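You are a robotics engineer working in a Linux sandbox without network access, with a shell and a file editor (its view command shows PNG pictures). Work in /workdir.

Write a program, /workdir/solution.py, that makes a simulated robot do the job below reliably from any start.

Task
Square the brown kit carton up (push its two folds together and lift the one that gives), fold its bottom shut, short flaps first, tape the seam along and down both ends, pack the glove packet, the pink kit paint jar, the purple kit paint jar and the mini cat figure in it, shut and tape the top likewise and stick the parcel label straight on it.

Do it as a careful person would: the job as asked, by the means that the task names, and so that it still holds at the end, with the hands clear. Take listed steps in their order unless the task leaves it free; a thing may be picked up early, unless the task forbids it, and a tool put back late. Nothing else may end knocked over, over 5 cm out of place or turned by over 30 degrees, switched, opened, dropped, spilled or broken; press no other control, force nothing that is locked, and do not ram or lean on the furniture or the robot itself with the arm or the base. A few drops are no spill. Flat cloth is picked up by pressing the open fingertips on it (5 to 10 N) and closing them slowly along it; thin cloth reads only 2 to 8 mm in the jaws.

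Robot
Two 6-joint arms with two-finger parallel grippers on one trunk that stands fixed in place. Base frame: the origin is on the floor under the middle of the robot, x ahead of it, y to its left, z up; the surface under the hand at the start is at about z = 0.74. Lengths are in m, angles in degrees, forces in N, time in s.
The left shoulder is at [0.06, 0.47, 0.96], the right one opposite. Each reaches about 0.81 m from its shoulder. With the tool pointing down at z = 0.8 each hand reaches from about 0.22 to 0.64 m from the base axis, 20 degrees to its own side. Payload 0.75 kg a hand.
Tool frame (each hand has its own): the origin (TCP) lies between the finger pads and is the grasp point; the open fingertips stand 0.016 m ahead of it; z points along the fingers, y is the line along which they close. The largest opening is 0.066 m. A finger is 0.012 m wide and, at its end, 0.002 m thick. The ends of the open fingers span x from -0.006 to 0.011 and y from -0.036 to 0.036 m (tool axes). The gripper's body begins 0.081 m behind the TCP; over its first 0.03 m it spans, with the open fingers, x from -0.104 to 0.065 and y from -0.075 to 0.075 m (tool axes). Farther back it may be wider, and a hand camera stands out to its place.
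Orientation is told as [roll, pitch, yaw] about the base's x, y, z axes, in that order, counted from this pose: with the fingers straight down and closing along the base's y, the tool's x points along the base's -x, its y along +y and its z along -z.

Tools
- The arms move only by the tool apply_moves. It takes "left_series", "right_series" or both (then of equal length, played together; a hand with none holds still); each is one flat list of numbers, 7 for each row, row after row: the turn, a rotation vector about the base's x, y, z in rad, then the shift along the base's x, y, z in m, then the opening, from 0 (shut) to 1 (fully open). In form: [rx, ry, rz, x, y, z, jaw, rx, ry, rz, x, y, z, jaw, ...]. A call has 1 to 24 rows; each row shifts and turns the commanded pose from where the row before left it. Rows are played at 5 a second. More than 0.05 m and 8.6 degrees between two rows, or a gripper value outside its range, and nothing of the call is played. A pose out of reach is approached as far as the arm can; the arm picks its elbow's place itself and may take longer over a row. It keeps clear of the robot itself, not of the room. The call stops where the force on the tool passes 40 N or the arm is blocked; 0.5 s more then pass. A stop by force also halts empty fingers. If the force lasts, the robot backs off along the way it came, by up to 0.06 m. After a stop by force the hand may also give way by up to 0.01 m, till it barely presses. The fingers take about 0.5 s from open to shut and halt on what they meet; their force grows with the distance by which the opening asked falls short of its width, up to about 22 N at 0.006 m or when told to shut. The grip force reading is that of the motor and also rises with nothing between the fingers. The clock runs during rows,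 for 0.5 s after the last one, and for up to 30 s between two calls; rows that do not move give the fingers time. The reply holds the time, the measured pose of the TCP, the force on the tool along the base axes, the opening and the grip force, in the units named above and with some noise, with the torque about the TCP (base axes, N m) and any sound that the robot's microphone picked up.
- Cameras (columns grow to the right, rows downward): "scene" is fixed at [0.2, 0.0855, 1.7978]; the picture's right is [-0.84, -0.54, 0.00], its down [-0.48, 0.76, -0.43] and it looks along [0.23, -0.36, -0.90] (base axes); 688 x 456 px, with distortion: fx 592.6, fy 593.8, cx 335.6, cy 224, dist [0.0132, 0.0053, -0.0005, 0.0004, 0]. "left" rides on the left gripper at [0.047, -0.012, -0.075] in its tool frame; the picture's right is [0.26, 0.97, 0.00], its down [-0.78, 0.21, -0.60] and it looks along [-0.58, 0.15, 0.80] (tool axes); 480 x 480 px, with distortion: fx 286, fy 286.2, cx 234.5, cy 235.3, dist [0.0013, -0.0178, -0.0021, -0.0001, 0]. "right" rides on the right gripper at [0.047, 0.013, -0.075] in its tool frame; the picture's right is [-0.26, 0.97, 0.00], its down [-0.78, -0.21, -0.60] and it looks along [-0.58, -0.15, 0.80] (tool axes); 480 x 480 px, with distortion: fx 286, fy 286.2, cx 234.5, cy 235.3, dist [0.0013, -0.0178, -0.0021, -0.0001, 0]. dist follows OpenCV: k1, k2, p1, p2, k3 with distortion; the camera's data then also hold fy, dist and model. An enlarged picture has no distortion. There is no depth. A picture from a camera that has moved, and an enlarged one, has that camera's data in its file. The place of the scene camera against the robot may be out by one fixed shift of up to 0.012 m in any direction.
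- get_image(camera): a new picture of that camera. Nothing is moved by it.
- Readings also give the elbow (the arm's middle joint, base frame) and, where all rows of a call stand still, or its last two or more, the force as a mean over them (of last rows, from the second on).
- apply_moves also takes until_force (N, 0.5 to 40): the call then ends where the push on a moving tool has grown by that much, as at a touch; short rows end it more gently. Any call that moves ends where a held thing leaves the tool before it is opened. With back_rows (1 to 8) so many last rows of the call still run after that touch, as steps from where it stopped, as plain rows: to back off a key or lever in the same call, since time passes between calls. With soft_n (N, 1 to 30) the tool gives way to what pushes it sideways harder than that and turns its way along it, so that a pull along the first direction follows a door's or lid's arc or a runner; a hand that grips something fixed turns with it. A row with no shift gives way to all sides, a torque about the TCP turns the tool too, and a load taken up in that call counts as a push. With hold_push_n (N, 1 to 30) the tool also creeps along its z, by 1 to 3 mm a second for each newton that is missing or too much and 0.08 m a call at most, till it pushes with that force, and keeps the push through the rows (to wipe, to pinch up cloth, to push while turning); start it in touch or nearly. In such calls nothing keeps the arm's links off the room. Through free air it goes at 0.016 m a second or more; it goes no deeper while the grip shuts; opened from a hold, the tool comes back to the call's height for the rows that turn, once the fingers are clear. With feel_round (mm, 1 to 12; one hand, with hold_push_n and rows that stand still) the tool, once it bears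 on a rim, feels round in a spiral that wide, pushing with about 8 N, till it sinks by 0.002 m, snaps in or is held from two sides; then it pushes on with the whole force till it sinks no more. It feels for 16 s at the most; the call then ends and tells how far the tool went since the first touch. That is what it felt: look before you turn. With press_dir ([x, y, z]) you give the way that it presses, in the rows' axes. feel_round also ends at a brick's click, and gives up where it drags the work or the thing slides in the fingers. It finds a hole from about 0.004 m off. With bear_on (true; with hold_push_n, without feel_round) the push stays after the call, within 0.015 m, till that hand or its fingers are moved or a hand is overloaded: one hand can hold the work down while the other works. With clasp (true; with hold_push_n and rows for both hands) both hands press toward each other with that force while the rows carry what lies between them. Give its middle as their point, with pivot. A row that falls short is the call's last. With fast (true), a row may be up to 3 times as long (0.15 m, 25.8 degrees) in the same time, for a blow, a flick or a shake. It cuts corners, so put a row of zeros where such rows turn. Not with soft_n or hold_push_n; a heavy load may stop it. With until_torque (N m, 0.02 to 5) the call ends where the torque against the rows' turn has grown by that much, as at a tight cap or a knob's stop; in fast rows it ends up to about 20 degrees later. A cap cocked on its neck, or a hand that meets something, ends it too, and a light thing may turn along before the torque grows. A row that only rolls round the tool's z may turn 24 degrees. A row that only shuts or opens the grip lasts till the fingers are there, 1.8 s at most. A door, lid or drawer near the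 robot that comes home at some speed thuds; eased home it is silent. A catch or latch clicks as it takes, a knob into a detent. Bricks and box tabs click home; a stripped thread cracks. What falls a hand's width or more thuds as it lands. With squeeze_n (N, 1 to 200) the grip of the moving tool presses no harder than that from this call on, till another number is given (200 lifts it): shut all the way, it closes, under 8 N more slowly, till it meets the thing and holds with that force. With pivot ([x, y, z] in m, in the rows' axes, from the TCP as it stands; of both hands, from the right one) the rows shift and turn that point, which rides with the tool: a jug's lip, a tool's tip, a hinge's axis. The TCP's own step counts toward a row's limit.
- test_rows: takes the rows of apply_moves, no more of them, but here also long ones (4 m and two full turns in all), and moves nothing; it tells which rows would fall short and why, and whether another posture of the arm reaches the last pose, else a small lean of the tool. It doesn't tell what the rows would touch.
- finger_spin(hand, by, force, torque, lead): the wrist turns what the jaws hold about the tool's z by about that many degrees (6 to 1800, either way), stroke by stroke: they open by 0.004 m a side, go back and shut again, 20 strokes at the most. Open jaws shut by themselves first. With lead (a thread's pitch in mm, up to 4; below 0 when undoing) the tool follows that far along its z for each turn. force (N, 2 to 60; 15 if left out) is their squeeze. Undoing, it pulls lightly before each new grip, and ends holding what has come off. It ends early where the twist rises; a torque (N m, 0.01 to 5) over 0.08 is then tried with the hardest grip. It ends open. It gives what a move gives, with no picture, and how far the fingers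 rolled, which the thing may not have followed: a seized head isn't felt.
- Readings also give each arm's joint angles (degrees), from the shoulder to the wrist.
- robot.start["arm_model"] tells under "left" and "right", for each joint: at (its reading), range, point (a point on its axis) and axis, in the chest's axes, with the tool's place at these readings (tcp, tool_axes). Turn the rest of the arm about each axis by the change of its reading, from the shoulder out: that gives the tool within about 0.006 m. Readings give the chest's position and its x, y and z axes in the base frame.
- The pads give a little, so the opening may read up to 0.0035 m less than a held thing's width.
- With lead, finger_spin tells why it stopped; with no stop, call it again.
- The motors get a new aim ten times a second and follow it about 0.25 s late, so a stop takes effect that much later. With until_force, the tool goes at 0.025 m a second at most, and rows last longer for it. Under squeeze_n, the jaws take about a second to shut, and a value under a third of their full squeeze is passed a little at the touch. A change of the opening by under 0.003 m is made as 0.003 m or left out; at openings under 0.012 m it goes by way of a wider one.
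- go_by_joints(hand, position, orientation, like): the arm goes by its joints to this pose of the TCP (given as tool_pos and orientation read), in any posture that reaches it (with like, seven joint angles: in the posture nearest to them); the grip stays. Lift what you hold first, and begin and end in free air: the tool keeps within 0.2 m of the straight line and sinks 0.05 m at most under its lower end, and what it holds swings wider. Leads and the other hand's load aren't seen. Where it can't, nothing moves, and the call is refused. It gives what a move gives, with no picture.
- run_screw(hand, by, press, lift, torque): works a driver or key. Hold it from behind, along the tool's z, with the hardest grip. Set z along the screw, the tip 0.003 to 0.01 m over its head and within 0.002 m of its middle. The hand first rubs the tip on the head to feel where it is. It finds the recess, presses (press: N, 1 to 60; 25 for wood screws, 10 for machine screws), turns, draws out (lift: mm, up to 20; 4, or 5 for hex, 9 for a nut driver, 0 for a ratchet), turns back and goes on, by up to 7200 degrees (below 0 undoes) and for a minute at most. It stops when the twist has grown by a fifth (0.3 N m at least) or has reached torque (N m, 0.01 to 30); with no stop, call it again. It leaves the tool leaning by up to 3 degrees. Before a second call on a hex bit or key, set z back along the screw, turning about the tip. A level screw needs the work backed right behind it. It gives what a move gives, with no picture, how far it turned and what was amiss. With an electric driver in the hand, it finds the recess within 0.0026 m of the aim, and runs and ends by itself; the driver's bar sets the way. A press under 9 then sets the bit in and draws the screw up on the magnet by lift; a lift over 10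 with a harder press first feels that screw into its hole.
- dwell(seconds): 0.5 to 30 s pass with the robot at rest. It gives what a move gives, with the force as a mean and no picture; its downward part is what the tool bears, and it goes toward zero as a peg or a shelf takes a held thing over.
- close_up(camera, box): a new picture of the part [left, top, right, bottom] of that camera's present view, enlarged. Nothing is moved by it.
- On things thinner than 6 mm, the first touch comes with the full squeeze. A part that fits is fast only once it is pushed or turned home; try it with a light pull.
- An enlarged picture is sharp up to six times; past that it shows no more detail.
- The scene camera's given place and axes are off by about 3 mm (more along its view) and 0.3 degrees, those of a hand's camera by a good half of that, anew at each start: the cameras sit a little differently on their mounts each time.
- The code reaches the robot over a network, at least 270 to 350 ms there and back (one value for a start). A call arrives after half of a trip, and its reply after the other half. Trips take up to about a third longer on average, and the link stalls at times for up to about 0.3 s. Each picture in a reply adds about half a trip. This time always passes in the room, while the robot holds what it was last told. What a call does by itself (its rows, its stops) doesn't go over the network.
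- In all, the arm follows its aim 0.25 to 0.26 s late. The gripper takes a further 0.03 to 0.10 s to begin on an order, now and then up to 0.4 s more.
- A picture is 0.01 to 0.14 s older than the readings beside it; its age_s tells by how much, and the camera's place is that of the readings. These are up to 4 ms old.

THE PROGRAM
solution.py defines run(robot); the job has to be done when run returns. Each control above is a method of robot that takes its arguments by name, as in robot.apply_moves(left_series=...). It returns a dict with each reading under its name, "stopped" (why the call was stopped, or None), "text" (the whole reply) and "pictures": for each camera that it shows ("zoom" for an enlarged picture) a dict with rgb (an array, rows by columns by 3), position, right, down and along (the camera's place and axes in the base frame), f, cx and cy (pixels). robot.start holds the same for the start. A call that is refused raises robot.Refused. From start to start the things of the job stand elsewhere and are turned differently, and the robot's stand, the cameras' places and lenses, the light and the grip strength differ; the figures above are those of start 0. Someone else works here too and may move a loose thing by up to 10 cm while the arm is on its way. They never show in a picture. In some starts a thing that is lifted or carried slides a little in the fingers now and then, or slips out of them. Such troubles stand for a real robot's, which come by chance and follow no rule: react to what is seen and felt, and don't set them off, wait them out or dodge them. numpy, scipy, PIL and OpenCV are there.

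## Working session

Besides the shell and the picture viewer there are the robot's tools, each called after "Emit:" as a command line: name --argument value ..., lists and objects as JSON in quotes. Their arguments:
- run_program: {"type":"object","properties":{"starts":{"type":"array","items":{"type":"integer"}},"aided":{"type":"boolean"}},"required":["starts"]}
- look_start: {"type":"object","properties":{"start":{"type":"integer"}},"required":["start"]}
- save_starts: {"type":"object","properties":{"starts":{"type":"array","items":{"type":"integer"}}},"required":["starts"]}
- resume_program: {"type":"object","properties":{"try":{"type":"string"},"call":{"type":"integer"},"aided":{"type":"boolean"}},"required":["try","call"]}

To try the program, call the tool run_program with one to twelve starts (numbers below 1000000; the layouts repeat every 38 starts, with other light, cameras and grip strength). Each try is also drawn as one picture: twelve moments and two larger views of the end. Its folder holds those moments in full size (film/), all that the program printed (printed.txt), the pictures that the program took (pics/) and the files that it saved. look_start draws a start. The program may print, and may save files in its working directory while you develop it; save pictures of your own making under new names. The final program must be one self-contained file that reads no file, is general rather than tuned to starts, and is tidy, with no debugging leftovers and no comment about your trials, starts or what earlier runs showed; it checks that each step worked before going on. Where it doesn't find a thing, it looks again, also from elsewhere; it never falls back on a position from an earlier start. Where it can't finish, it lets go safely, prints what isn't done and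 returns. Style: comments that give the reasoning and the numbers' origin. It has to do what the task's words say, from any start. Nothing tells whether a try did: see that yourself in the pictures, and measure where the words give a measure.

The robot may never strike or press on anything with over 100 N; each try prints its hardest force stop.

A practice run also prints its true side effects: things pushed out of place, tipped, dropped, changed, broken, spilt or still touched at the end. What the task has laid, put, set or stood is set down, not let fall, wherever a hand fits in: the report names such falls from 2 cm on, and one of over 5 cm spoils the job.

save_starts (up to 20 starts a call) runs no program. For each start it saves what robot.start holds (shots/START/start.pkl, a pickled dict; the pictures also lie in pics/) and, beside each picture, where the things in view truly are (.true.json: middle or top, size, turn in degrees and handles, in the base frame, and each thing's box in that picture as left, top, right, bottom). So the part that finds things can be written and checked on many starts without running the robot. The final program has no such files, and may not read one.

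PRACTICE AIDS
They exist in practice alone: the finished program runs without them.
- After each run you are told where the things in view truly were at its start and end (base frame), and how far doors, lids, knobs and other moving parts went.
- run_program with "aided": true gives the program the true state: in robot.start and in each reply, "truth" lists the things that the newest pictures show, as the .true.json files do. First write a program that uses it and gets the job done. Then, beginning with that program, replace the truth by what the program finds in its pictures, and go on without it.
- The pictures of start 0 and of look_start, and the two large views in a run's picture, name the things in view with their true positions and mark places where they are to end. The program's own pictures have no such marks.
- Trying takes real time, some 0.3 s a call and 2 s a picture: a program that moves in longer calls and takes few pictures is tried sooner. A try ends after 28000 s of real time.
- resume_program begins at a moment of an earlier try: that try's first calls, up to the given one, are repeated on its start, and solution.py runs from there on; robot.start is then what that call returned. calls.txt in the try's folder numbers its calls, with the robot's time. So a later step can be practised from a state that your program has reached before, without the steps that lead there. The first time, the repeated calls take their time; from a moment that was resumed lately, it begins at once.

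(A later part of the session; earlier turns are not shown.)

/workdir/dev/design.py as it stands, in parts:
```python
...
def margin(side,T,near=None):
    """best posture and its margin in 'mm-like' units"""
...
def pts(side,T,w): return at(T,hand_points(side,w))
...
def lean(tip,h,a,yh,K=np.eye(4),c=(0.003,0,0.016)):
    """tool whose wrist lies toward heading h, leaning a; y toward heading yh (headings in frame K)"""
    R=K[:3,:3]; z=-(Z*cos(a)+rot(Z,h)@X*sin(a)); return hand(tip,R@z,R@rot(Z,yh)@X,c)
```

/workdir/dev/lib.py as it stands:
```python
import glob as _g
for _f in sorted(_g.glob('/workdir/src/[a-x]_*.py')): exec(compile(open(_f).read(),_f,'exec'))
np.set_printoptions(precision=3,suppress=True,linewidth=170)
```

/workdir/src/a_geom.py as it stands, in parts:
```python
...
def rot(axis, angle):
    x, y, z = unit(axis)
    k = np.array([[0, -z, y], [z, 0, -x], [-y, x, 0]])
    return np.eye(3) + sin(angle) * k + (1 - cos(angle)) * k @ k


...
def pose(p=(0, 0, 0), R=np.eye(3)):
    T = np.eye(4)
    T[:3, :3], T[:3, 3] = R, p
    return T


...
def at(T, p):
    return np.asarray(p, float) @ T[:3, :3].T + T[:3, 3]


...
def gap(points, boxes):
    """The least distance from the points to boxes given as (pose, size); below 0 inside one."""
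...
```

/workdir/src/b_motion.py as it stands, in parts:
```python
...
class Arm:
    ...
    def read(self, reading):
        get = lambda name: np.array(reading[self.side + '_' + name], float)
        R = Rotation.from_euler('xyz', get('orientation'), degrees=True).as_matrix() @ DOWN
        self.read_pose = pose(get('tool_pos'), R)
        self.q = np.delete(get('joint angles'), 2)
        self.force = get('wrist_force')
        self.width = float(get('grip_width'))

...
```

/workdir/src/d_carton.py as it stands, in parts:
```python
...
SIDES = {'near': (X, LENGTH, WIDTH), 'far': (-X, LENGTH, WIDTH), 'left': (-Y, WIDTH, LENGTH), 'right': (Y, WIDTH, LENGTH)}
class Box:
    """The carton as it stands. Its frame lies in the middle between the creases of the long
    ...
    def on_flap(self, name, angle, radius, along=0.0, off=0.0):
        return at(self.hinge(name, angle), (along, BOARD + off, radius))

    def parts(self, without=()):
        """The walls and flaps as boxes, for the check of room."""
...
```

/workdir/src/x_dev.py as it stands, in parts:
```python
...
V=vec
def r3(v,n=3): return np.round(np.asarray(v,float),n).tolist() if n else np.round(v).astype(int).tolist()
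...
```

```bash
cd /workdir && cat src/a_geom.py src/b_motion.py
```

```text
import cv2
import numpy as np
from scipy import ndimage
from scipy.optimize import least_squares
from scipy.spatial.transform import Rotation

# ---------------------------------------------------------------- geometry
# Poses are 4 x 4 matrices in the base frame; lengths are in m and angles in degrees.

X, Y, Z = np.eye(3)
TABLE = 0.74
HANDS = ('left', 'right')
DOWN = np.diag([-1.0, 1.0, -1.0])  # the tool's axes at orientation [0, 0, 0]


def vec(*a):
    return np.array(a, float)


def norm(v):
    return float(np.linalg.norm(v))


def unit(v):
    return np.asarray(v, float) / norm(v)


def cos(a):
    return np.cos(np.radians(a))


def sin(a):
    return np.sin(np.radians(a))


def wrap(a, period=360):
    return (a + period / 2) % period - period / 2


def heading(v):
    return float(np.degrees(np.arctan2(v[1], v[0])))


def rot(axis, angle):
    x, y, z = unit(axis)
    k = np.array([[0, -z, y], [z, 0, -x], [-y, x, 0]])
    return np.eye(3) + sin(angle) * k + (1 - cos(angle)) * k @ k


def spin(v):
    """The rotation of a rotation vector given in degrees."""
    return rot(v, norm(v)) if norm(v) > 1e-12 else np.eye(3)


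def pose(p=(0, 0, 0), R=np.eye(3)):
    T = np.eye(4)
    T[:3, :3], T[:3, 3] = R, p
    return T


def inv(T):
    return pose(-T[:3, :3].T @ T[:3, 3], T[:3, :3].T)


def at(T, p):
    return np.asarray(p, float) @ T[:3, :3].T + T[:3, 3]


def shifted(T, d):
    return pose(T[:3, 3] + d, T[:3, :3])


def turned(T, axis, angle, about=None):
    about = T[:3, 3] if about is None else np.asarray(about, float)
    R = rot(axis, angle)
    return pose(about + R @ (T[:3, 3] - about), R @ T[:3, :3])


def tool(p, z, y):
    """The tool at p with its fingers along z, closing as nearly along y as that allows."""
    z = unit(z)
    y = unit(y - z * (z @ y))
    return pose(p, np.column_stack([np.cross(y, z), y, z]))


def turn_between(A, B):
    """The rotation vector, in rad about the base's axes, that takes pose A to pose B."""
    return Rotation.from_matrix(B[:3, :3] @ A[:3, :3].T).as_rotvec()


def between(A, B, share):
    R = spin(share * np.degrees(turn_between(A, B))) @ A[:3, :3]
    return pose(A[:3, 3] + share * (B[:3, 3] - A[:3, 3]), R)


# ---------------------------------------------------------------- the arms
# Link lengths and joint ranges are those of robot.start["arm_model"]. Its third joint is
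# fixed, which leaves six; the left arm is the mirror image of the right one.

SHOULDER = {'left': vec(0.06, 0.47, 0.96), 'right': vec(0.06, -0.47, 0.96)}
MIRROR = {'left': vec(-1, 1, 1, -1, 1, -1), 'right': np.ones(6)}
UPPER_ARM, FOREARM, HAND = np.hypot(0.3, 0.06), 0.3, 0.2
CRANK = np.degrees(np.arctan2(0.06, 0.3))
LOWEST = vec(-175, -104, 2, -175, -105, -175)
HIGHEST = vec(175, 70, 178, 175, 126, 175)


def links(side, q):
    """The tool's pose, the elbow, the wrist and the six joint axes at the joint angles q."""
    q = q * MIRROR[side]
    waist = rot(Z, q[0])
    elbow = SHOULDER[side] + waist @ rot(Y, q[1] + CRANK)[:, 2] * UPPER_ARM
    fore = waist @ rot(Y, q[1] + q[2])
    wrist = elbow + fore[:, 2] * FOREARM
    rolled = fore @ rot(Z, q[3])
    R = rolled @ rot(Y, q[4]) @ rot(Z, q[5])
    axes = np.array([Z, waist[:, 1], waist[:, 1], fore[:, 2], rolled[:, 1], R[:, 2]])
    return pose(wrist + R[:, 2] * HAND, R), elbow, wrist, axes * MIRROR[side][:, None]


def fk(side, q):
    return links(side, q)[0]


def postures(side, T):
    """The joint angles within range that give the tool pose T: none, one or both wrists."""
    w = T[:3, 3] - HAND * T[:3, 2] - SHOULDER[side]
    c = (w @ w - UPPER_ARM ** 2 - FOREARM ** 2) / (2 * UPPER_ARM * FOREARM)
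    if abs(c) > 1:
        return []
    bend = np.degrees(np.arccos(c))
    lean = heading([w[2], np.hypot(w[0], w[1])]) - heading([UPPER_ARM + FOREARM * c, FOREARM * sin(bend)])
    M = (rot(Z, heading(w)) @ rot(Y, lean + bend)).T @ T[:3, :3]
    a, b, c = heading(M[:, 2]), np.degrees(np.arccos(np.clip(M[2, 2], -1, 1))), heading([-M[2, 0], M[2, 1]])
    both = [vec(heading(w), lean - CRANK, bend + CRANK, *wrist) * MIRROR[side]
            for wrist in ((a, b, c), (wrap(a + 180), -b, wrap(c + 180)))]
    return [q for q in both if (q >= LOWEST).all() and (q <= HIGHEST).all()]


def ik(side, T, near):
    return min(postures(side, T), key=lambda q: np.abs(q - near).sum(), default=None)


# ---------------------------------------------------------------- room to move
# The hand is taken as points on a few solids, measured in the scene camera's pictures and
# checked against the gripper's given size. Everything else is taken as boxes.


def solid(near, far, step=0.009):
    """Points on the skin between two rectangles (z, x from, x to, y from, y to) across the tool."""
    points = []
    count = int(abs(near[0] - far[0]) / step) + 2
    for k, (z, x0, x1, y0, y1) in enumerate(np.linspace(near, far, count)):
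        xs, ys = (np.linspace(a, b, int(abs(b - a) / step) + 2) for a, b in ((x0, x1), (y0, y1)))
        points += [(x, y, z) for x in xs for y in ys if k in (0, count - 1) or x in (x0, x1) or y in (y0, y1)]
    return np.array(points)


FINGER = np.vstack([solid((0.016, -0.0015, 0.008, 0, 0.002), (-0.04, -0.023, 0.022, 0, 0.022)),
                    solid((-0.048, -0.023, 0.022, 0, 0.023), (-0.081, -0.022, 0.014, 0, 0.028), 0.014)])
PALM = np.vstack([solid((-0.081, -0.028, 0.01, -0.075, 0.075), (-0.106, -0.028, 0.01, -0.075, 0.075), 0.012),
                  solid((-0.083, -0.035, 0.02, -0.03, 0.03), (-0.2, -0.025, 0.025, -0.03, 0.03), 0.018),
                  solid((-0.097, -0.104, -0.075, -0.022, 0.022), (-0.135, -0.095, -0.03, -0.022, 0.022), 0.014)])
LENS = solid((-0.072, 0.043, 0.06, 0.005, 0.024), (-0.092, 0.04, 0.065, 0.005, 0.024), 0.01)
LINK_RADIUS = 0.045


def hand_points(side, width):
    """The gripper in the tool's frame, with the fingers that far apart."""
    finger = FINGER + Y * width / 2
    return np.vstack([finger, finger * vec(1, -1, 1), PALM, LENS * vec(1, 1 if side == 'right' else -1, 1)])


def link_points(side, q):
    """Points along the middle of the upper arm and the forearm."""
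    _, elbow, wrist, _ = links(side, q)
    return np.vstack([np.linspace(SHOULDER[side], elbow, 7), np.linspace(elbow, wrist, 10)])


def gap(points, boxes):
    """The least distance from the points to boxes given as (pose, size); below 0 inside one."""
    least = 1.0
    for T, size in boxes:
        d = np.abs((points - T[:3, 3]) @ T[:3, :3]) - np.asarray(size) / 2
        least = min(least, (np.linalg.norm(np.maximum(d, 0), axis=1) + np.minimum(d.max(1), 0)).min())
    return least


# ---------------------------------------------------------------- moving
# A soft joint rests short of its command by its friction and sags under the arm's weight.
# Both are added to the command beforehand. The figures, in degrees, are fits of commanded
# against read joint angles; the sag's are per metre of lever of the elbow, wrist and TCP.

FRICTION = vec(0.2, 1.03, 0.48, 0.32, 0.26, 0.27)
SAG = np.array([[0, 0, 0], [1.66, 0.88, 1.53], [0, 1.55, -0.48], [0, 0, 3.25], [0, 0, 0.9], [0, 0, 0]])
OPENING = 0.066


class Trouble(Exception):
    """A step can't go on as planned."""


class Arm:
    def __init__(self, side, reading):
        self.side = side
        self.zero = np.zeros(6)  # true minus read joint angles
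        self.base = np.eye(4)  # takes the shoulder from its nominal place to its true one
        self.bias = np.zeros(6)  # tracking error that friction and sag don't explain
        self.way = np.zeros(6)  # the way each joint last moved, -1 to 1
        self.jaw = 1.0
        self.read(reading)
        self.restart()

    def read(self, reading):
        get = lambda name: np.array(reading[self.side + '_' + name], float)
        R = Rotation.from_euler('xyz', get('orientation'), degrees=True).as_matrix() @ DOWN
        self.read_pose = pose(get('tool_pos'), R)
        self.q = np.delete(get('joint angles'), 2)
        self.force = get('wrist_force')
        self.width = float(get('grip_width'))

    def restart(self):
        """After a stop the robot's own aim lies where the tool is."""
        self.sent, self.aim = self.read_pose, self.q

    def true_pose(self, q):
        return self.base @ fk(self.side, q + self.zero)

    @property
    def tcp(self):
        return self.true_pose(self.q)

    @property
    def goal(self):
        return self.true_pose(self.aim)

    @property
    def lag(self):
        """How far the tool is held off its goal; the joints make about 1 N of each mm."""
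        return self.tcp[:3, 3] - self.goal[:3, 3]

    def joints_for(self, T, near=None):
        q = ik(self.side, inv(self.base) @ T, self.aim if near is None else near)
        return None if q is None else q - self.zero

    def sag(self, q):
        T, elbow, wrist, axes = links(self.side, q)
        pivots = np.array([SHOULDER[self.side]] * 2 + [elbow] + [wrist] * 3)
        levers = [-np.cross(axes, p - pivots)[:, 2] for p in (elbow, wrist, T[:3, 3])]
        return (SAG * np.transpose(levers)).sum(1)

    def command(self, q):
        """The pose to ask for so that the joints go on from their last aim to q."""
        self.way = np.clip(self.way + (q - self.aim) / 0.15, -1, 1)
        self.aim = q
        return fk(self.side, q + FRICTION * self.way - self.sag(q) - self.bias)


class Body:
    def __init__(self, robot):
        self.robot = robot
        self.arms = {side: Arm(side, robot.start) for side in HANDS}
        self.left, self.right = self.arms['left'], self.arms['right']

    def call(self, name, **arguments):
        reply = getattr(self.robot, name)(**arguments)
        if 'left_tool_pos' in reply:
            for arm in self.arms.values():
                arm.read(reply)
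        return reply

    def play(self, tracks, jaws=None, rest=0, **options):
        """Plays lists of joint angles, one row each, and tells whether they ran to their end."""
        for side, jaw in (jaws or {}).items():
            self.arms[side].jaw = float(np.clip(jaw / OPENING, 0, 1))
        arms = [self.arms[side] for side in HANDS if side in tracks or side in (jaws or {})]
        count = max([len(track) for track in tracks.values()] + [1])
        rows = []
        for i in range(count):
            poses = [arm.command(tracks[arm.side][i]) if arm.side in tracks else arm.sent for arm in arms]
            steps = [np.r_[turn_between(arm.sent, T), T[:3, 3] - arm.sent[:3, 3]] for arm, T in zip(arms, poses)]
            parts = int(max(max(norm(s[:3]) / 0.148, norm(s[3:]) / 0.049) for s in steps)) + 1
            rows += [[s / parts for s in steps]] * parts
            for arm, T in zip(arms, poses):
                arm.sent = T
        rows += [[np.zeros(6)] * len(arms)] * rest
        for first in range(0, len(rows), 24):
            series = {arm.side + '_series': [float(a) for row in rows[first:first + 24] for a in (*row[k], arm.jaw)]
                      for k, arm in enumerate(arms)}
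            if self.call('apply_moves', **series, **options)['stopped']:
                for arm in arms:
                    arm.restart()
                return False
        return True

    def move(self, paths, speed=0.15, turn=35, **options):
        """Moves the tools in step along straight lines through the poses of their paths."""
        paths = {side: [path] if isinstance(path, np.ndarray) else path for side, path in paths.items()}
        last = {side: self.arms[side].goal for side in paths}
        tracks = {side: [self.arms[side].aim] for side in paths}
        for poses in zip(*paths.values()):
            ends = dict(zip(paths, poses))
            seconds = max(max(norm(T[:3, 3] - last[side][:3, 3]) / speed,
                              np.degrees(norm(turn_between(last[side], T))) / turn) for side, T in ends.items())
            count = max(1, int(np.ceil(5 * seconds - 0.01)))
            for side, T in ends.items():
                for i in range(count):
                    q = self.arms[side].joints_for(between(last[side], T, (i + 1) / count), tracks[side][-1])
                    if q is None or np.abs(q - tracks[side][-1]).max() > 60:
                        raise Trouble(f'the {side} hand cannot reach {np.round(T[:3, 3], 2)}')
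                    tracks[side].append(q)
            last = ends
        return self.play({side: track[1:] for side, track in tracks.items()}, **options)

    def swing(self, goals, **options):
        """Moves by straight lines in joint space, which pass through stretched wrists smoothly."""
        count = 1
        for side, q in goals.items():
            way = [fk(side, p) for p in np.linspace(self.arms[side].aim, q, 9)]
            length = max(norm(B[:3, 3] - A[:3, 3]) / 0.042 for A, B in zip(way, way[1:]))
            turn = max(norm(turn_between(A, B)) / 0.135 for A, B in zip(way, way[1:]))
            count = max(count, int(8 * max(length, turn)) + 1, int(np.abs(q - self.arms[side].aim).max() / 10) + 1)
        tracks = {side: list(np.linspace(self.arms[side].aim, q, count + 1)[1:]) for side, q in goals.items()}
        return self.play(tracks, **options)

    def jump(self, side, T):
        """Goes by the robot's own planner, which also makes its aim known exactly."""
        arm = self.arms[side]
        q = arm.joints_for(T)
        arm.sent = arm.command(q)
        angles = Rotation.from_matrix(arm.sent[:3, :3] @ DOWN).as_euler('xyz', degrees=True)
        self.call('go_by_joints', hand=side, position=arm.sent[:3, 3].tolist(), orientation=angles.tolist(),
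                  like=np.insert(q, 2, 0).tolist())

    def settle(self, *sides, within=0.002, tries=3):
        """Takes out what is left of the tracking error. The tools have to be free of contact."""
        for _ in range(tries):
            arms = [self.arms[side] for side in sides]
            arms = [arm for arm in arms if norm(arm.lag) > within or norm(turn_between(arm.tcp, arm.goal)) > 0.02]
            if not arms:
                return
            for arm in arms:
                error = arm.q - arm.aim
                off = np.abs(error) > 0.12
                arm.bias = arm.bias + np.where(off, np.clip(error, -3, 3), 0) * np.where(error * arm.way < 0, 1, 0.7)
                arm.way = np.where(off, -np.sign(error), arm.way)
            self.play({arm.side: [arm.aim] for arm in arms})

    def grip(self, side, width, **options):
        return self.play({}, jaws={side: width}, **options)
```

```bash
cd /workdir && cat src/d_carton.py src/x_dev.py exp/e19.py dev/mk.py dev/last.sh
```

```text
# ---------------------------------------------------------------- the carton
# Sizes between the creases, which lie on the inner faces of the board.

LENGTH, WIDTH, HEIGHT, FLAP, BOARD = 0.22, 0.15, 0.102, 0.076, 0.0035
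SIDES = {'near': (X, LENGTH, WIDTH), 'far': (-X, LENGTH, WIDTH), 'left': (-Y, WIDTH, LENGTH), 'right': (Y, WIDTH, LENGTH)}


class Box:
    """The carton as it stands. Its frame lies in the middle between the creases of the long
    upper flaps; x runs along the seam, from the far end to the near one, and z is up."""

    def __init__(self, frame):
        self.frame = frame
        self.flaps = dict.fromkeys(SIDES, 0.0)  # 0 is upright, 90 is shut

    def hinge(self, name, angle):
        """A flap's frame: x along its crease, y out of its outer face, z to its free edge."""
        out, span, _ = SIDES[name]
        along = np.cross(out, Z)
        # The short flaps are creased one board lower, so that the long ones lie on them.
        middle = out * span / 2 - Z * (BOARD if span == LENGTH else 0)
        return self.frame @ pose(middle, rot(along, angle) @ np.column_stack([along, out, Z]))

    def on_flap(self, name, angle, radius, along=0.0, off=0.0):
        return at(self.hinge(name, angle), (along, BOARD + off, radius))

    def parts(self, without=()):
        """The walls and flaps as boxes, for the check of room."""
        boxes = []
        for name, (_, _, breadth) in SIDES.items():
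            boxes.append((self.hinge(name, 0) @ pose((0, BOARD / 2, -0.09)), (breadth, BOARD, 0.18)))
            if name not in without:
                middle = pose((0, BOARD / 2, FLAP / 2))
                boxes.append((self.hinge(name, self.flaps[name]) @ middle, (breadth - 2 * BOARD, BOARD, FLAP)))
        return boxes


import pickle,warnings,base64
warnings.simplefilter('ignore')
V=vec
def r3(v,n=3): return np.round(np.asarray(v,float),n).tolist() if n else np.round(v).astype(int).tolist()
def log(*a):
    with open('log.txt','a') as f: print(*a,file=f)
def rpy(p,o): return pose(p,Rotation.from_euler('xyz',o,degrees=True).as_matrix()@DOWN)
class Bot(Body):
    def __init__(s,robot,state=None):
        Body.__init__(s,robot); s.n=0; s.truth={}; s.mem={}; s.shots=[]
        if state:
            for h in HANDS:
                s.arms[h].__dict__.update(state['arms'][h])
                if s.arms[h].base.shape!=(4,4): s.arms[h].base=np.eye(4)
            s.n,s.truth,s.mem=state['n'],state['truth'],state['mem']
        else: s.mem['cam']={k:v for k,v in robot.start['pictures']['scene'].items() if k!='rgb'}
        s.note(robot.start)
    def usecal(s):
        for h in HANDS: s.arms[h].__dict__.update(CAL[h])
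    def note(s,r):
        seen=set()
        for t in r.get('truth',[]):
            k=t['name'].replace('brown kit carton ','')
            while k in seen: k+='2'
            seen.add(k); s.truth[k]=dict(t,n=s.n)
    def ck(s,name):
        pickle.dump(dict(arms={h:s.arms[h].__dict__ for h in HANDS},n=s.n,truth=s.truth,mem=s.mem),open(f'ck_{name}.pkl','wb')); log('CK',name,s.n)
    def call(s,name,**k):
        r=Body.call(s,name,**k); s.n+=1; s.note(r); s.last=r
        extra=[l for l in r['text'].split('\n') if l and not l.startswith(('left_','right_','chest','t:','taken')) and 'joints allow' not in l and 'of its own' not in l and 'so far' not in l and l!=r['stopped']]
        if extra or r['stopped']: log(s.n,name,'!!',r['stopped'],extra)
        for c,p in (r.get('pictures') or {}).items():
            pickle.dump(dict(pic=p,cam=k.get('camera'),q={h:s.arms[h].q for h in HANDS},w={h:s.arms[h].width for h in HANDS},read={h:s.arms[h].read_pose for h in HANDS},truth=r.get('truth'),tag=getattr(s,'tag','')),open(f'shot_{s.n:03d}.pkl','wb'))
        return r
    def say(s,tag,hands=HANDS):
        for h in hands:
            a=s.arms[h]; log(s.n,tag,h[0],r3(a.tcp[:3,3]),'lag',r3(a.lag*1e3,0),r3(np.degrees(turn_between(a.goal,a.tcp)),0),'F',r3(a.force,0),'w',a.width,'q',r3(a.q,0))
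    def angles(s,tag=''):
        log(s.n,tag,' '.join(f"{''.join(w[0] for w in k.split()[:2]) if 'flap' in k else k.split()[0]}={t['now']:.1f}" for k,t in sorted(s.truth.items()) if 'now' in t and t['n']==s.n),[(t['centre'],t['yaw'],t['tilt']) for k,t in s.truth.items() if k=='brown kit carton' and t['n']==s.n])
    def pic(s,cam): return s.call('get_image',camera=cam)['pictures'][cam]
    def zoom(s,cam,box): return s.call('close_up',camera=cam,box=[int(b) for b in box])['pictures']['zoom']
    def look(s,P,r=0.2):
        c=s.mem['cam']; d=np.array(P)-c['position']; z=d@c['along']; u=c['cx']+c['f']*(d@c['right'])/z; v=c['cy']+c['f']*(d@c['down'])/z; k=c['f']*r/z
        return s.zoom('scene',[max(0,u-k*1.3),max(0,v-k),min(687,u+k*1.3),min(455,v+k)])
    def go(s,h,T,jaw=None,**k): return s.move({h:T},jaws=None if jaw is None else {h:jaw},**k)
    def by(s,h,d,**k): return s.go(h,shifted(s.arms[h].goal,d),**k)
    def jgo(s,jaws=None,**T):
        q={h:s.arms[h].joints_for(t) if t.shape==(4,4) else t for h,t in T.items()}
        for h in q: assert q[h] is not None,(h,T[h])
        return s.swing(q,jaws=jaws)
    def touch(s,h,step=0.004,n=10,d=-Z):
        a=s.arms[h]; l0=a.lag@d
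        for i in range(n):
            s.by(h,d*step)
            if l0-a.lag@d>0.0065: break
        s.say('touch',[h]); s.by(h,-d*(l0-a.lag@d-0.003))
def view_pose(h,c,target,up):
    sg=1 if h=='right' else -1
    al=unit([-0.58,-0.15*sg,0.80]); ri=unit([-0.26*sg,0.97,0]); ri=unit(ri-al*(al@ri)); dn=np.cross(al,ri)
    a=unit(np.array(target,float)-c); d=unit(np.array(up,float)-a*(a@np.array(up,float))); r=np.cross(d,a)
    R=np.column_stack([r,d,a])@np.column_stack([ri,dn,al]).T
    return pose(np.array(c)-R@V(0.047,0.013*sg,-0.075),R)
def gun_frame(c,yaw):
    R=rot(Z,yaw); return pose(V(c[0],c[1],0.769)+R@V(0.0365,0.009,0),R)
ROLLER=V(0.105,-0.060,0)
def gun_at(roller,s,phi):
    s=unit(s); h=s*cos(phi)+Z*sin(phi); w=np.cross(Z,s)
    R=np.column_stack([-h,np.cross(w,-h),w]); return pose(np.array(roller)-R@ROLLER,R)
def true_box(b):
    """x: left wall->right wall, y: toward the front wall, z: bottom->top; origin: middle of the body"""
    N={'brown kit carton':('centre',(0,0.07675,0))}
    for w,p in (('front',(0,0.075)),('back',(0,-0.075)),('left',(-0.11,0)),('right',(0.11,0))):
        h=0.051 if w in ('front','back') else 0.047
        N[w+' top flap']=('pivot',(*p,h)); N[w+' bottom flap']=('pivot',(*p,-h))
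        if w!='front': N[w+' wall']=('centre',(p[0]*1.016,p[1]*1.023,0))
    A,B=zip(*[(v[1],b.truth[k][v[0]]) for k,v in N.items() if k in b.truth and b.truth[k]['n']==b.n]); A,B=np.array(A),np.array(B)
    R=Rotation.align_vectors(B-B.mean(0),A-A.mean(0))[0].as_matrix()
    return pose(B.mean(0)-R@A.mean(0),R)
def hand(tip,z,y,c=(0.003,0,0.016)):
    T=tool(tip,z,y); return shifted(T,-T[:3,:3]@V(*c))
def sbox(b,tag=''):
    B=true_box(b); log(b.n,tag,'box',r3(B[:3,3]),'x',r3(B[:3,0],2),'z',r3(B[:3,2],2)); return B
def flap_tip(b,name,th,r=0.06,along=0,out=0.0):
    """point on the outer face of a flap that stands up, at angle th"""
    t=b.truth[name]; a=unit(V(*t['axis'])*V(1,1,0)); inward=np.cross(a,Z)
    return V(*t['pivot'])+a*along+r*(Z*cos(th)+inward*sin(th))+(0.0035+out)*(Z*sin(th)-inward*cos(th))
GRIP=tool(V(-0.085,-0.0245,-0.008),X*sin(31)-Z*cos(31),Y)
def take_gun(b):
    t=b.truth['red tape gun']; G=gun_frame(t['centre'],t['yaw'])@GRIP
    b.jgo(right=shifted(G,0.13*Z),jaws=dict(right=0.05)); b.go('right',shifted(G,0.06*Z)); b.settle('right'); b.go('right',G,speed=0.06); b.grip('right',0,rest=3,squeeze_n=200); b.say('gun',['right']); b.by('right',0.15*Z)
def gun_err(b,tag=''):
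    t=b.truth['red tape gun']; P=b.right.tcp@inv(GRIP)
    log(b.n,tag,'gun err(gun frame)',r3(1e3*(at(inv(P),V(*t['centre']))+V(0.0365,0.009,0)),0),'handle',r3(1e3*at(inv(P),V(*t['handles'][0])),0),t['n']==b.n,'lag',r3(b.right.lag*1e3,0),r3(np.degrees(turn_between(b.right.goal,b.right.tcp)),0),'w',b.right.width)
def lean(tip,h,a,yh,K=np.eye(4),c=(0.003,0,0.016)):
    R=K[:3,:3]; z=-(Z*cos(a)+rot(Z,h)@X*sin(a)); return hand(tip,R@z,R@rot(Z,yh)@X,c)
DRY=False
def true_rim(b,name='front bottom flap',side='left'):
    if DRY: return pose(V(0.41,-0.16,0.917),rot(Z,155))
    t=b.truth[name]; a=unit(V(*t['axis'])*V(1,1,0)); inward=np.cross(a,Z); y=inward if side=='left' else -inward
    if t['n']!=b.n: log('stale',name,t['n'],b.n)
    return pose(V(*t['pivot'])+0.075*inward,np.column_stack([np.cross(y,Z),y,Z]))
def run(robot):
    b=Bot(robot,STATE); C=V(0.41,-0.16,0.9)
    def W(tag): log(tag,'L',r3(b.left.lag*1e3,0),'R',r3(b.right.lag*1e3,0)); b.angles()
    bx=Box(pose(V(0.41,-0.16,0.917),rot(Z,155)))
    # hands relative to their flaps, from truth
    HL=inv(Box(true_rim(b)).hinge('left',b.truth['front bottom flap']['now']))@b.left.tcp
    HR=inv(Box(true_rim(b,'back bottom flap','right')).hinge('right',b.truth['back bottom flap']['now']))@b.right.tcp
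    if DRY: HL=inv(bx.hinge('left',-13))@shifted(b.left.tcp,V(-0.04,0.02,0)); HR=inv(bx.hinge('right',0))@shifted(b.right.tcp,V(-0.014,0.008,0))
    log('HL',r3(HL[:3,3]),'HR',r3(HR[:3,3]))
    a=bx.frame[:3,0]
    def Lp(g,s=0): return shifted(bx.hinge('left',-g)@HL,s*a)
    def Rp(g,s=0): return shifted(bx.hinge('right',-g)@HR,s*a)
    b.move(dict(left=[Lp(25),Lp(40),Lp(55),Lp(70)],right=[Rp(0),Rp(0),Rp(0),Rp(0)]),speed=0.05); W('out')
    b.move(dict(left=Lp(55,-0.015),right=Rp(0,0.015)),speed=0.05); W('shear'); b.look(C,0.25)
    b.move(dict(left=Lp(45),right=Rp(0)),speed=0.05); W('back'); b.grip('left',0.04,rest=3); W('left open'); b.grip('left',0,rest=3)
    b.grip('right',0.04,rest=2); W('right open'); b.by('right',0.09*Z); W('free'); b.ck('hold'); b.look(C,0.25)
    bx=Box(true_rim(b))
    for name,o,al in (('near',(160,18,90),0.0),('far',(10,20,315),0)):
        R=lambda th,off=0: lean(bx.on_flap(name,th,np.interp(th,(45,90,130),(0.055,0.045,0.035)),al,off),*o,bx.frame)
        def to(*ths,out=0):
            ok=b.move(dict(right=[R(t,out) for t in ths]),speed=0.06); W(f'{name}{ths[-1]}'); assert ok
        b.go('right',shifted(R(0,0.03),0.06*Z),jaw=0); b.go('right',R(0,0.025)); b.settle('right')
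        to(0,15); to(30,45); to(60,75,90); to(105,120); to(135); b.look(C,0.25); b.by('right',0.11*Z); W('up'); b.ck(name)
"""mk.py exp/file.py [run_dir ckname]: builds solution.py from src/[a-w]*.py + the dev helpers + an experiment"""
import sys,pickle,base64,glob
src=''.join(open(f).read() for f in sorted(glob.glob('src/[a-w]_*.py')))+open('src/x_dev.py').read()+'\nSTATE=None\n'
if len(sys.argv)>2:
    d=glob.glob(f'runs/{sys.argv[2]}*')[0]
    st=pickle.load(open(f'{d}/ck_{sys.argv[3]}.pkl','rb'))
    src+=f'STATE=pickle.loads(base64.b64decode({base64.b64encode(pickle.dumps(st))!r}))\n'
    print('resume',d,'call',st['n'])
import os
src+='CAL=pickle.loads(base64.b64decode(%r))\n'%base64.b64encode(open('dev/cal35.pkl','rb').read())
open('solution.py','w').write(src+open(sys.argv[1]).read())
#!/bin/bash
# last.sh cols width [from] : log + montage of the newest run's own pictures
d=$(ls -d runs/* | sort | tail -1); echo $d; cat $d/log.txt | cut -c1-260 | tail -${LINES_:-60}
f=$(ls $d/pics/*.png | grep -v /000_ | tail -n ${3:-12}); [ -n "$f" ] && python3 dev/mont.py v/a.png $1 $2 $f
```

```bash
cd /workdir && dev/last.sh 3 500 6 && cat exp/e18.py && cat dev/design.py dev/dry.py
```

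```text
runs/045_start35
HL [-0.027, -0.001, 0.06] HR [0.004, -0.0, 0.037]
out L [0, 0, 1] R [0, -3, 1]
134  bb=-0.2 bt=0.1 back=89.4 fb=-65.8 ft=0.6 lb=0.4 left=90.6 rb=0.6 right=90.6 [([0.443, -0.091, 0.866], 154.0, 90)]
shear L [0, 1, 0] R [2, -2, 2]
135  bb=-0.3 bt=0.1 back=99.8 fb=-52.8 ft=-0.1 lb=0.4 left=80.2 rb=0.6 right=80.2 [([0.455, -0.099, 0.866], 154.0, 89)]
back L [6, 2, 0] R [3, -1, 4]
137  bb=-1.0 bt=0.1 back=90.6 fb=-42.7 ft=-0.1 lb=0.4 left=89.4 rb=0.6 right=89.4 [([0.447, -0.091, 0.866], 155.0, 89)]
left open L [2, -1, 1] R [4, 0, 4]
138  bb=-1.1 bt=0.1 back=90.6 fb=-31.9 ft=0.1 lb=0.4 left=89.4 rb=0.6 right=89.4 [([0.448, -0.091, 0.866], 155.0, 89)]
right open L [2, -1, 2] R [5, -1, 4]
140  bb=-3.9 bt=0.1 back=94.3 fb=-40.2 ft=0.1 lb=0.4 left=85.7 rb=0.6 right=85.7 [([0.446, -0.095, 0.87], 155.0, 87)]
free L [2, -1, 2] R [3, -2, 3]
141  bb=-3.9 back=94.3 fb=-40.2 ft=0.1 lb=0.4 left=85.7 rb=0.6 rt=-1.0 right=85.7 [([0.446, -0.095, 0.87], 154.0, 87)]
CK hold 141
near15 L [1, -1, 5] R [0, 2, 1]
147  bb=-3.9 back=73.5 fb=-43.9 ft=0.1 lb=0.4 left=106.5 rb=7.7 rt=-1.0 right=106.5 [([0.448, -0.091, 0.872], 156.0, 91)]
near45 L [2, -1, 5] R [-1, 5, 5]
148  bb=-3.9 back=72.0 fb=-44.7 ft=0.1 lb=0.4 left=108.0 rb=25.4 rt=-1.0 right=108.0 [([0.449, -0.09, 0.872], 156.0, 92)]
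near90 L [4, 1, 5] R [-2, 4, 6]
149  bb=-3.9 bt=-0.1 back=60.6 fb=-43.2 ft=0.1 lb=0.4 rb=35.4 rt=-1.0 right=119.4 [([0.451, -0.088, 0.872], 156.0, 92)]
near120 L [4, 2, 4] R [1, 3, 7]
150  bb=-3.9 bt=0.3 back=58.9 fb=-41.8 ft=0.1 lb=0.4 rb=38.2 rt=-1.0 right=121.1 [([0.453, -0.088, 0.871], 154.0, 92)]
near135 L [4, 2, 4] R [6, 2, 12]
151  bb=-3.9 bt=0.2 back=58.8 fb=-41.8 ft=0.2 lb=0.4 rb=38.4 rt=-1.0 right=121.2 [([0.453, -0.089, 0.871], 153.0, 92)]
up L [2, 0, 5] R [1, 0, -2]
153  bb=-3.9 back=87.2 fb=-36.4 ft=0.2 lb=0.4 left=92.8 rb=18.4 rt=-1.0 right=92.8 [([0.447, -0.097, 0.873], 156.0, 83)]
CK near 153
far15 L [1, -2, 7] R [2, -1, 0]
157  bb=-6.8 back=118.1 fb=-41.3 ft=0.2 lb=4.5 lt=1.3 left=61.9 rb=18.2 right=61.9 [([0.447, -0.096, 0.875], 154.0, 88)]
far45 L [-2, -3, 7] R [6, -3, 6]
158  bb=-7.7 back=124.2 fb=-44.5 ft=0.2 lb=13.0 lt=1.3 left=55.8 rb=16.7 right=55.8 [([0.446, -0.094, 0.875], 154.0, 92)]
far90 L [-1, -2, 6] R [3, -3, 4]
159  bb=-8.4 back=136.1 fb=-44.6 ft=0.2 lb=15.5 lt=1.3 left=43.9 rb=13.6 right=43.9 [([0.444, -0.091, 0.874], 153.0, 93)]
far120 L [1, -1, 6] R [2, 1, 13]
160  bb=-8.3 back=135.7 fb=-44.9 ft=0.2 lb=15.0 lt=1.3 left=44.3 rb=13.4 right=44.3 [([0.445, -0.088, 0.873], 155.0, 93)]
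far135 L [3, 0, 6] R [2, 6, 18]
161  bb=-8.1 back=135.0 fb=-43.2 ft=1.1 lb=14.9 lt=1.2 left=45.0 rb=13.4 right=45.0 [([0.446, -0.085, 0.872], 156.0, 93)]
up L [2, 0, 7] R [1, 0, -1]
163  bb=-6.7 back=112.6 fb=-35.3 ft=1.4 lb=8.6 lt=0.9 left=67.4 rb=13.4 right=67.4 [([0.441, -0.098, 0.875], 153.0, 82)]
CK far 163
def run(robot):
    b=Bot(robot,STATE); b.usecal()
    b.jump('left',tool((0.3,0.25,1.05),-Z,Y)); b.jump('right',tool((0.35,-0.35,1.05),-Z,Y))
    take_gun(b); gun_err(b,'lifted'); b.ck('gun')
    P=lambda x,y,h,phi: gun_at(V(x,y,0.7522+0.012+h),-X,phi)@GRIP
    b.jgo(right=P(0.52,-0.25,0.08,45)); gun_err(b,'upright'); b.ck('up')
    for x,y,phi in ((0.56,-0.19,30),(0.47,-0.255,80),(0.42,-0.32,125)):
        b.go('right',P(x,y,0.03,phi)); b.settle('right'); b.go('right',P(x,y,-0.012,phi),speed=0.04); gun_err(b,f'down{phi}')
        b.go('right',P(x-0.06,y,-0.012,phi),speed=0.04); gun_err(b,'rolled'); b.go('right',P(x-0.1,y,0.05,phi),speed=0.05); gun_err(b,'up'); b.angles(); b.look((x-0.04,y,0.78),0.13)
    b.go('right',P(0.33,-0.4,0.1,60)); b.look((0.46,-0.25,0.78),0.15)
exec(open('/workdir/dev/lib.py').read())
from scipy.spatial import cKDTree
from scipy.optimize import differential_evolution
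def margin(side,T,near=None):
    """best posture and its margin in 'mm-like' units"""
    best=(-1,None)
    w=norm(T[:3,3]-HAND*T[:3,2]-SHOULDER[side])
    for q in postures(side,T):
        if near is not None and q[4]*near<0: continue
        m=min(0.59-w,(np.minimum(q-LOWEST,HIGHEST-q)).min()*0.002,(abs(q[4])-10)*0.002)
        if m>best[0]: best=(m,q)
    return best if best[1] is not None else (min(0.59-w,-0.02),None)
def pts(side,T,w): return at(T,hand_points(side,w))
def apart(TL,wl,TR,wr):
    a,b=pts('left',TL,wl),pts('right',TR,wr); d=cKDTree(a).query(b)[0].min()
    ql,qr=margin('left',TL)[1],margin('right',TR)[1]
    if ql is not None: d=min(d,cKDTree(link_points('left',ql)).query(b)[0].min()-LINK_RADIUS)
    if qr is not None: d=min(d,cKDTree(link_points('right',qr)).query(a)[0].min()-LINK_RADIUS)
    return d
def lean(tip,h,a,yh,K=np.eye(4),c=(0.003,0,0.016)):
    """tool whose wrist lies toward heading h, leaning a; y toward heading yh (headings in frame K)"""
    R=K[:3,:3]; z=-(Z*cos(a)+rot(Z,h)@X*sin(a)); return hand(tip,R@z,R@rot(Z,yh)@X,c)
"""dry.py start: runs solution.py against a kinematic stand-in (no physics) to catch code errors and unreachable poses"""
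import sys,os,pickle,json,numpy as np
from scipy.spatial.transform import Rotation as Rot
s=int(sys.argv[1]); st=pickle.load(open(f'/workdir/shots/{s}/start.pkl','rb'))
T={}
for c in ('scene','left','right'):
    for t in json.load(open(f'/workdir/shots/{s}/pics/000_{c}.true.json'))['things']: T[t['name']+str(t.get('centre'))]=t
st['truth']=list(T.values())
K=G={}; exec(compile(open('/workdir/solution.py').read(),'solution.py','exec'),G)
if G.get('STATE'): st['truth']=[dict(t,name=k) for k,t in G['STATE']['truth'].items()]
G['DRY']=True
K['FRICTION'][:]=0; K['SAG'][:]=0
class Robot:
    class Refused(Exception): pass
    def __init__(s):
        s.start=st; s.rd=dict(st); s.n=0; s.bad=0; s.rows=0
        s.cmd={h:K['rpy'](s.rd[h+'_tool_pos'],s.rd[h+'_orientation']) for h in ('left','right')}
        if G.get('STATE'):
            for h,a in G['STATE']['arms'].items(): s.rd[h+'_joint angles']=np.insert(a['q'],2,0); s.put(h,a['sent'])
    def put(s,h,T):
        q0=np.delete(s.rd[h+'_joint angles'],2); q=K['ik'](h,T,q0); s.cmd[h]=T
        if q is None or np.abs(q-q0).max()>25 or abs(q[4])<10:
            s.bad+=1
            if s.bad<12: print('call',s.n,h,'BAD',K['r3'](T[:3,3]),'from',K['r3'](q0,0),'to',None if q is None else K['r3'](q,0))
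        if q is not None: s.rd[h+'_joint angles']=list(np.insert(q,2,0))
        s.rd[h+'_tool_pos']=list(T[:3,3]); s.rd[h+'_orientation']=Rot.from_matrix(T[:3,:3]@K['DOWN'].T).as_euler('xyz',degrees=True)
    def reply(s): s.n+=1; return dict(s.rd,text='',stopped=None,pictures=dict(st['pictures'],zoom=st['pictures']['scene']),truth=st['truth'])
    def apply_moves(s,left_series=None,right_series=None,**k):
        s.rows+=len(left_series or right_series)//7
        for h,r in (('left',left_series),('right',right_series)):
            for row in np.reshape(r or [],(-1,7)):
                assert np.linalg.norm(row[:3])<=np.radians(8.6) and np.linalg.norm(row[3:6])<=0.05
                s.put(h,K['pose'](s.cmd[h][:3,3]+row[3:6],Rot.from_rotvec(row[:3]).as_matrix()@s.cmd[h][:3,:3])); s.rd[h+'_grip_width']=row[6]*0.066
        return dict(s.reply(),pictures={})
    def go_by_joints(s,hand,position,orientation,like=None):
        if like: s.rd[hand+'_joint angles']=like
        s.put(hand,K['rpy'](position,orientation)); return dict(s.reply(),pictures={})
    def __getattr__(s,n): return lambda **k:s.reply()
os.makedirs('/tmp/dry',exist_ok=True); os.chdir('/tmp/dry'); open('log.txt','w').close()
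r=Robot(); G['run'](r); print('dry ok',r.n,'calls',r.rows,'rows',r.bad,'bad')
```

View /workdir/v/a.png

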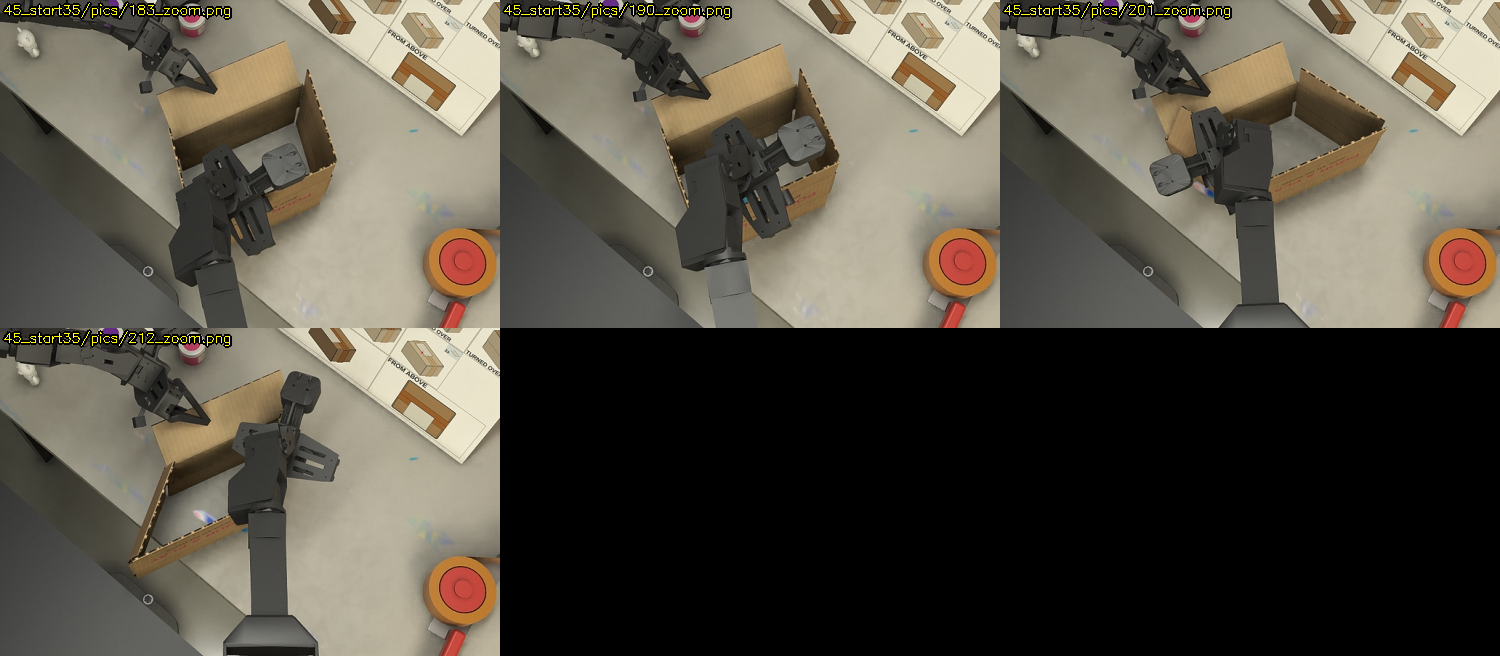

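```bash
cd /workdir && cat > /tmp/d1.py <<'EOF'
exec(open('/workdir/dev/design.py').read())
import itertools
bx=Box(pose(V(0.41,-0.16,0.917),rot(Z,155))); K=bx.frame
def ev(side,Ts,w,boxes=None,other=None):
    m=min(margin(side,T,1)[0] for T in Ts); m2=min(margin(side,T,-1)[0] for T in Ts)
    return m,m2
def path_eval(side,name,path,o,w=0,flaps={},other=None):
    best=[]
    Ts=[]; g=1
    for th,r,al in path:
        bx.flaps=dict(dict.fromkeys(SIDES,0.0),**flaps); bx.flaps[name]=th
        T=lean(bx.on_flap(name,th,r,al),*o,K); Ts.append(T)
        g=min(g,gap(pts(side,T,w),bx.parts([name])))
    m,m2=ev(side,Ts,w)
    return min(max(m,m2),g),m,m2,g,Ts
# left folds near flap
path=[(0,.066,0),(30,.066,0),(60,.06,0),(90,.045,0),(130,.035,0)]
res=[]
for h,a,yh in itertools.product(range(0,360,45),(0,10,20,30),(0,90,180,270)):
    if a==0 and h: continue
    r=path_eval('left','near',path,(h,a,yh),flaps=dict(far=90)); res.append((round(r[0],3),(h,a,yh),r3(r[1:4]),r3(margin('left',r[4][2])[1] if margin('left',r[4][2])[1] is not None else [0],0)))
for r in sorted(res,reverse=True)[:8]: print('L near',r)
# right backs far wall
res=[]
for h,a,yh in itertools.product(range(90,271,45),(10,20,30,40),(90,270)):
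    T=lean(at(K,(-0.11-0.0035-0.005,0,-0.02)),h,a,yh,K); bx.flaps=dict(near=0,far=90,left=0,right=0)
    res.append((round(margin('right',T)[0],3),(h,a,yh),round(gap(pts('right',T,0.066),bx.parts()),3),margin('right',T)[1]))
for r in sorted(res,key=lambda r:-r[0])[:8]: print('R back',r[:3],r3(r[3],0))
# long flaps
path=[(0,.06,0),(30,.06,0),(60,.055,0),(90,.05,0)]
for side,name,hs in (('left','left',range(180,361,45)),('right','right',range(0,181,45))):
    res=[]
    for h,a,yh in itertools.product(hs,(20,30,40),(0,180)):
        r=path_eval(side,name,path,(h,a,yh),flaps=dict(far=90,near=90)); res.append((round(max(r[1:3]),3),(h,a,yh),r3(r[1:4]),r3(margin(side,r[4][2])[1] if margin(side,r[4][2])[1] is not None else [0],0)))
    for r in sorted(res,reverse=True)[:8]: print(side,r)
EOF
python3 /tmp/d1.py
```

```text
L near (np.float64(-0.0), (315, 30, 90), [0.0, -0.02, -0.0], [63, 48, 38, 4, 64, -147])
L near (0.0, (315, 30, 0), [0.0, -0.02, 0.0], [63, 49, 38, 4, 64, 131])
L near (-0.004, (315, 30, 270), [-0.004, -0.02, -0.001], [63, 50, 34, 4, 66, 33])
L near (-0.004, (315, 30, 180), [-0.004, -0.02, -0.001], [63, 50, 34, 4, 66, -49])
L near (-0.026, (0, 30, 90), [-0.026, -0.026, -0.0], [0])
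L near (-0.026, (0, 30, 0), [-0.026, -0.026, 0.002], [0])
L near (-0.03, (0, 30, 270), [-0.03, -0.03, 0.0], [0])
L near (-0.03, (0, 30, 180), [-0.03, -0.03, 0.002], [0])
R back (np.float64(0.087), (90, 20, 270), np.float64(-0.002)) [24, 27, 83, 16, 56, 42]
R back (np.float64(0.075), (90, 20, 90), np.float64(-0.002)) [25, 26, 85, 16, 55, -138]
R back (0.074, (90, 10, 90), np.float64(-0.002)) [27, 31, 74, 7, 67, -130]
R back (np.float64(0.072), (90, 30, 270), np.float64(-0.002)) [21, 23, 92, 29, 46, 29]
R back (0.07, (90, 10, 270), np.float64(-0.002)) [27, 31, 73, 7, 68, 50]
R back (0.06, (135, 40, 90), np.float64(-0.001)) [15, 39, 69, 41, 80, -143]
R back (np.float64(0.059), (90, 40, 270), np.float64(-0.002)) [18, 22, 100, 47, 39, 11]
R back (0.058, (135, 30, 90), np.float64(-0.001)) [18, 37, 69, 31, 78, -140]
left (0.003, (315, 40, 0), [0.003, 0.003, 0.016], [56, 49, 40, 11, 52, 125])
left (-0.0, (315, 40, 180), [-0.0, -0.0, 0.018], [57, 51, 37, 11, 53, -54])
left (-0.021, (360, 40, 0), [-0.021, -0.021, 0.018], [0])
left (-0.025, (360, 40, 180), [-0.025, -0.025, 0.003], [0])
left (-0.032, (315, 30, 0), [-0.032, -0.032, 0.022], [0])
left (-0.035, (315, 30, 180), [-0.035, -0.035, 0.023], [0])
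left (-0.05, (360, 30, 0), [-0.05, -0.05, 0.023], [0])
left (-0.054, (360, 30, 180), [-0.054, -0.054, 0.015], [0])
right (np.float64(0.107), (0, 30, 0), [0.107, -0.02, 0.015], [54, 14, 97, -32, 67, 1])
right (np.float64(0.107), (0, 20, 0), [0.107, 0.004, 0.026], [49, 14, 93, -21, 69, -9])
right (np.float64(0.106), (0, 40, 0), [0.106, 0.008, 0.003], [58, 14, 100, -44, 68, 11])
right (np.float64(0.102), (135, 30, 0), [0.102, 0.052, 0.023], [26, 15, 94, 32, 70, -54])
right (np.float64(0.102), (135, 20, 0), [0.102, 0.031, 0.027], [31, 15, 91, 21, 71, -42])
right (np.float64(0.1), (135, 40, 180), [0.1, 0.058, 0.016], [21, 16, 98, 43, 71, 113])
right (np.float64(0.099), (135, 40, 0), [0.099, 0.057, 0.018], [22, 16, 97, 43, 71, -66])
right (np.float64(0.099), (135, 30, 180), [0.099, 0.052, 0.022], [26, 14, 96, 32, 70, 125])
```

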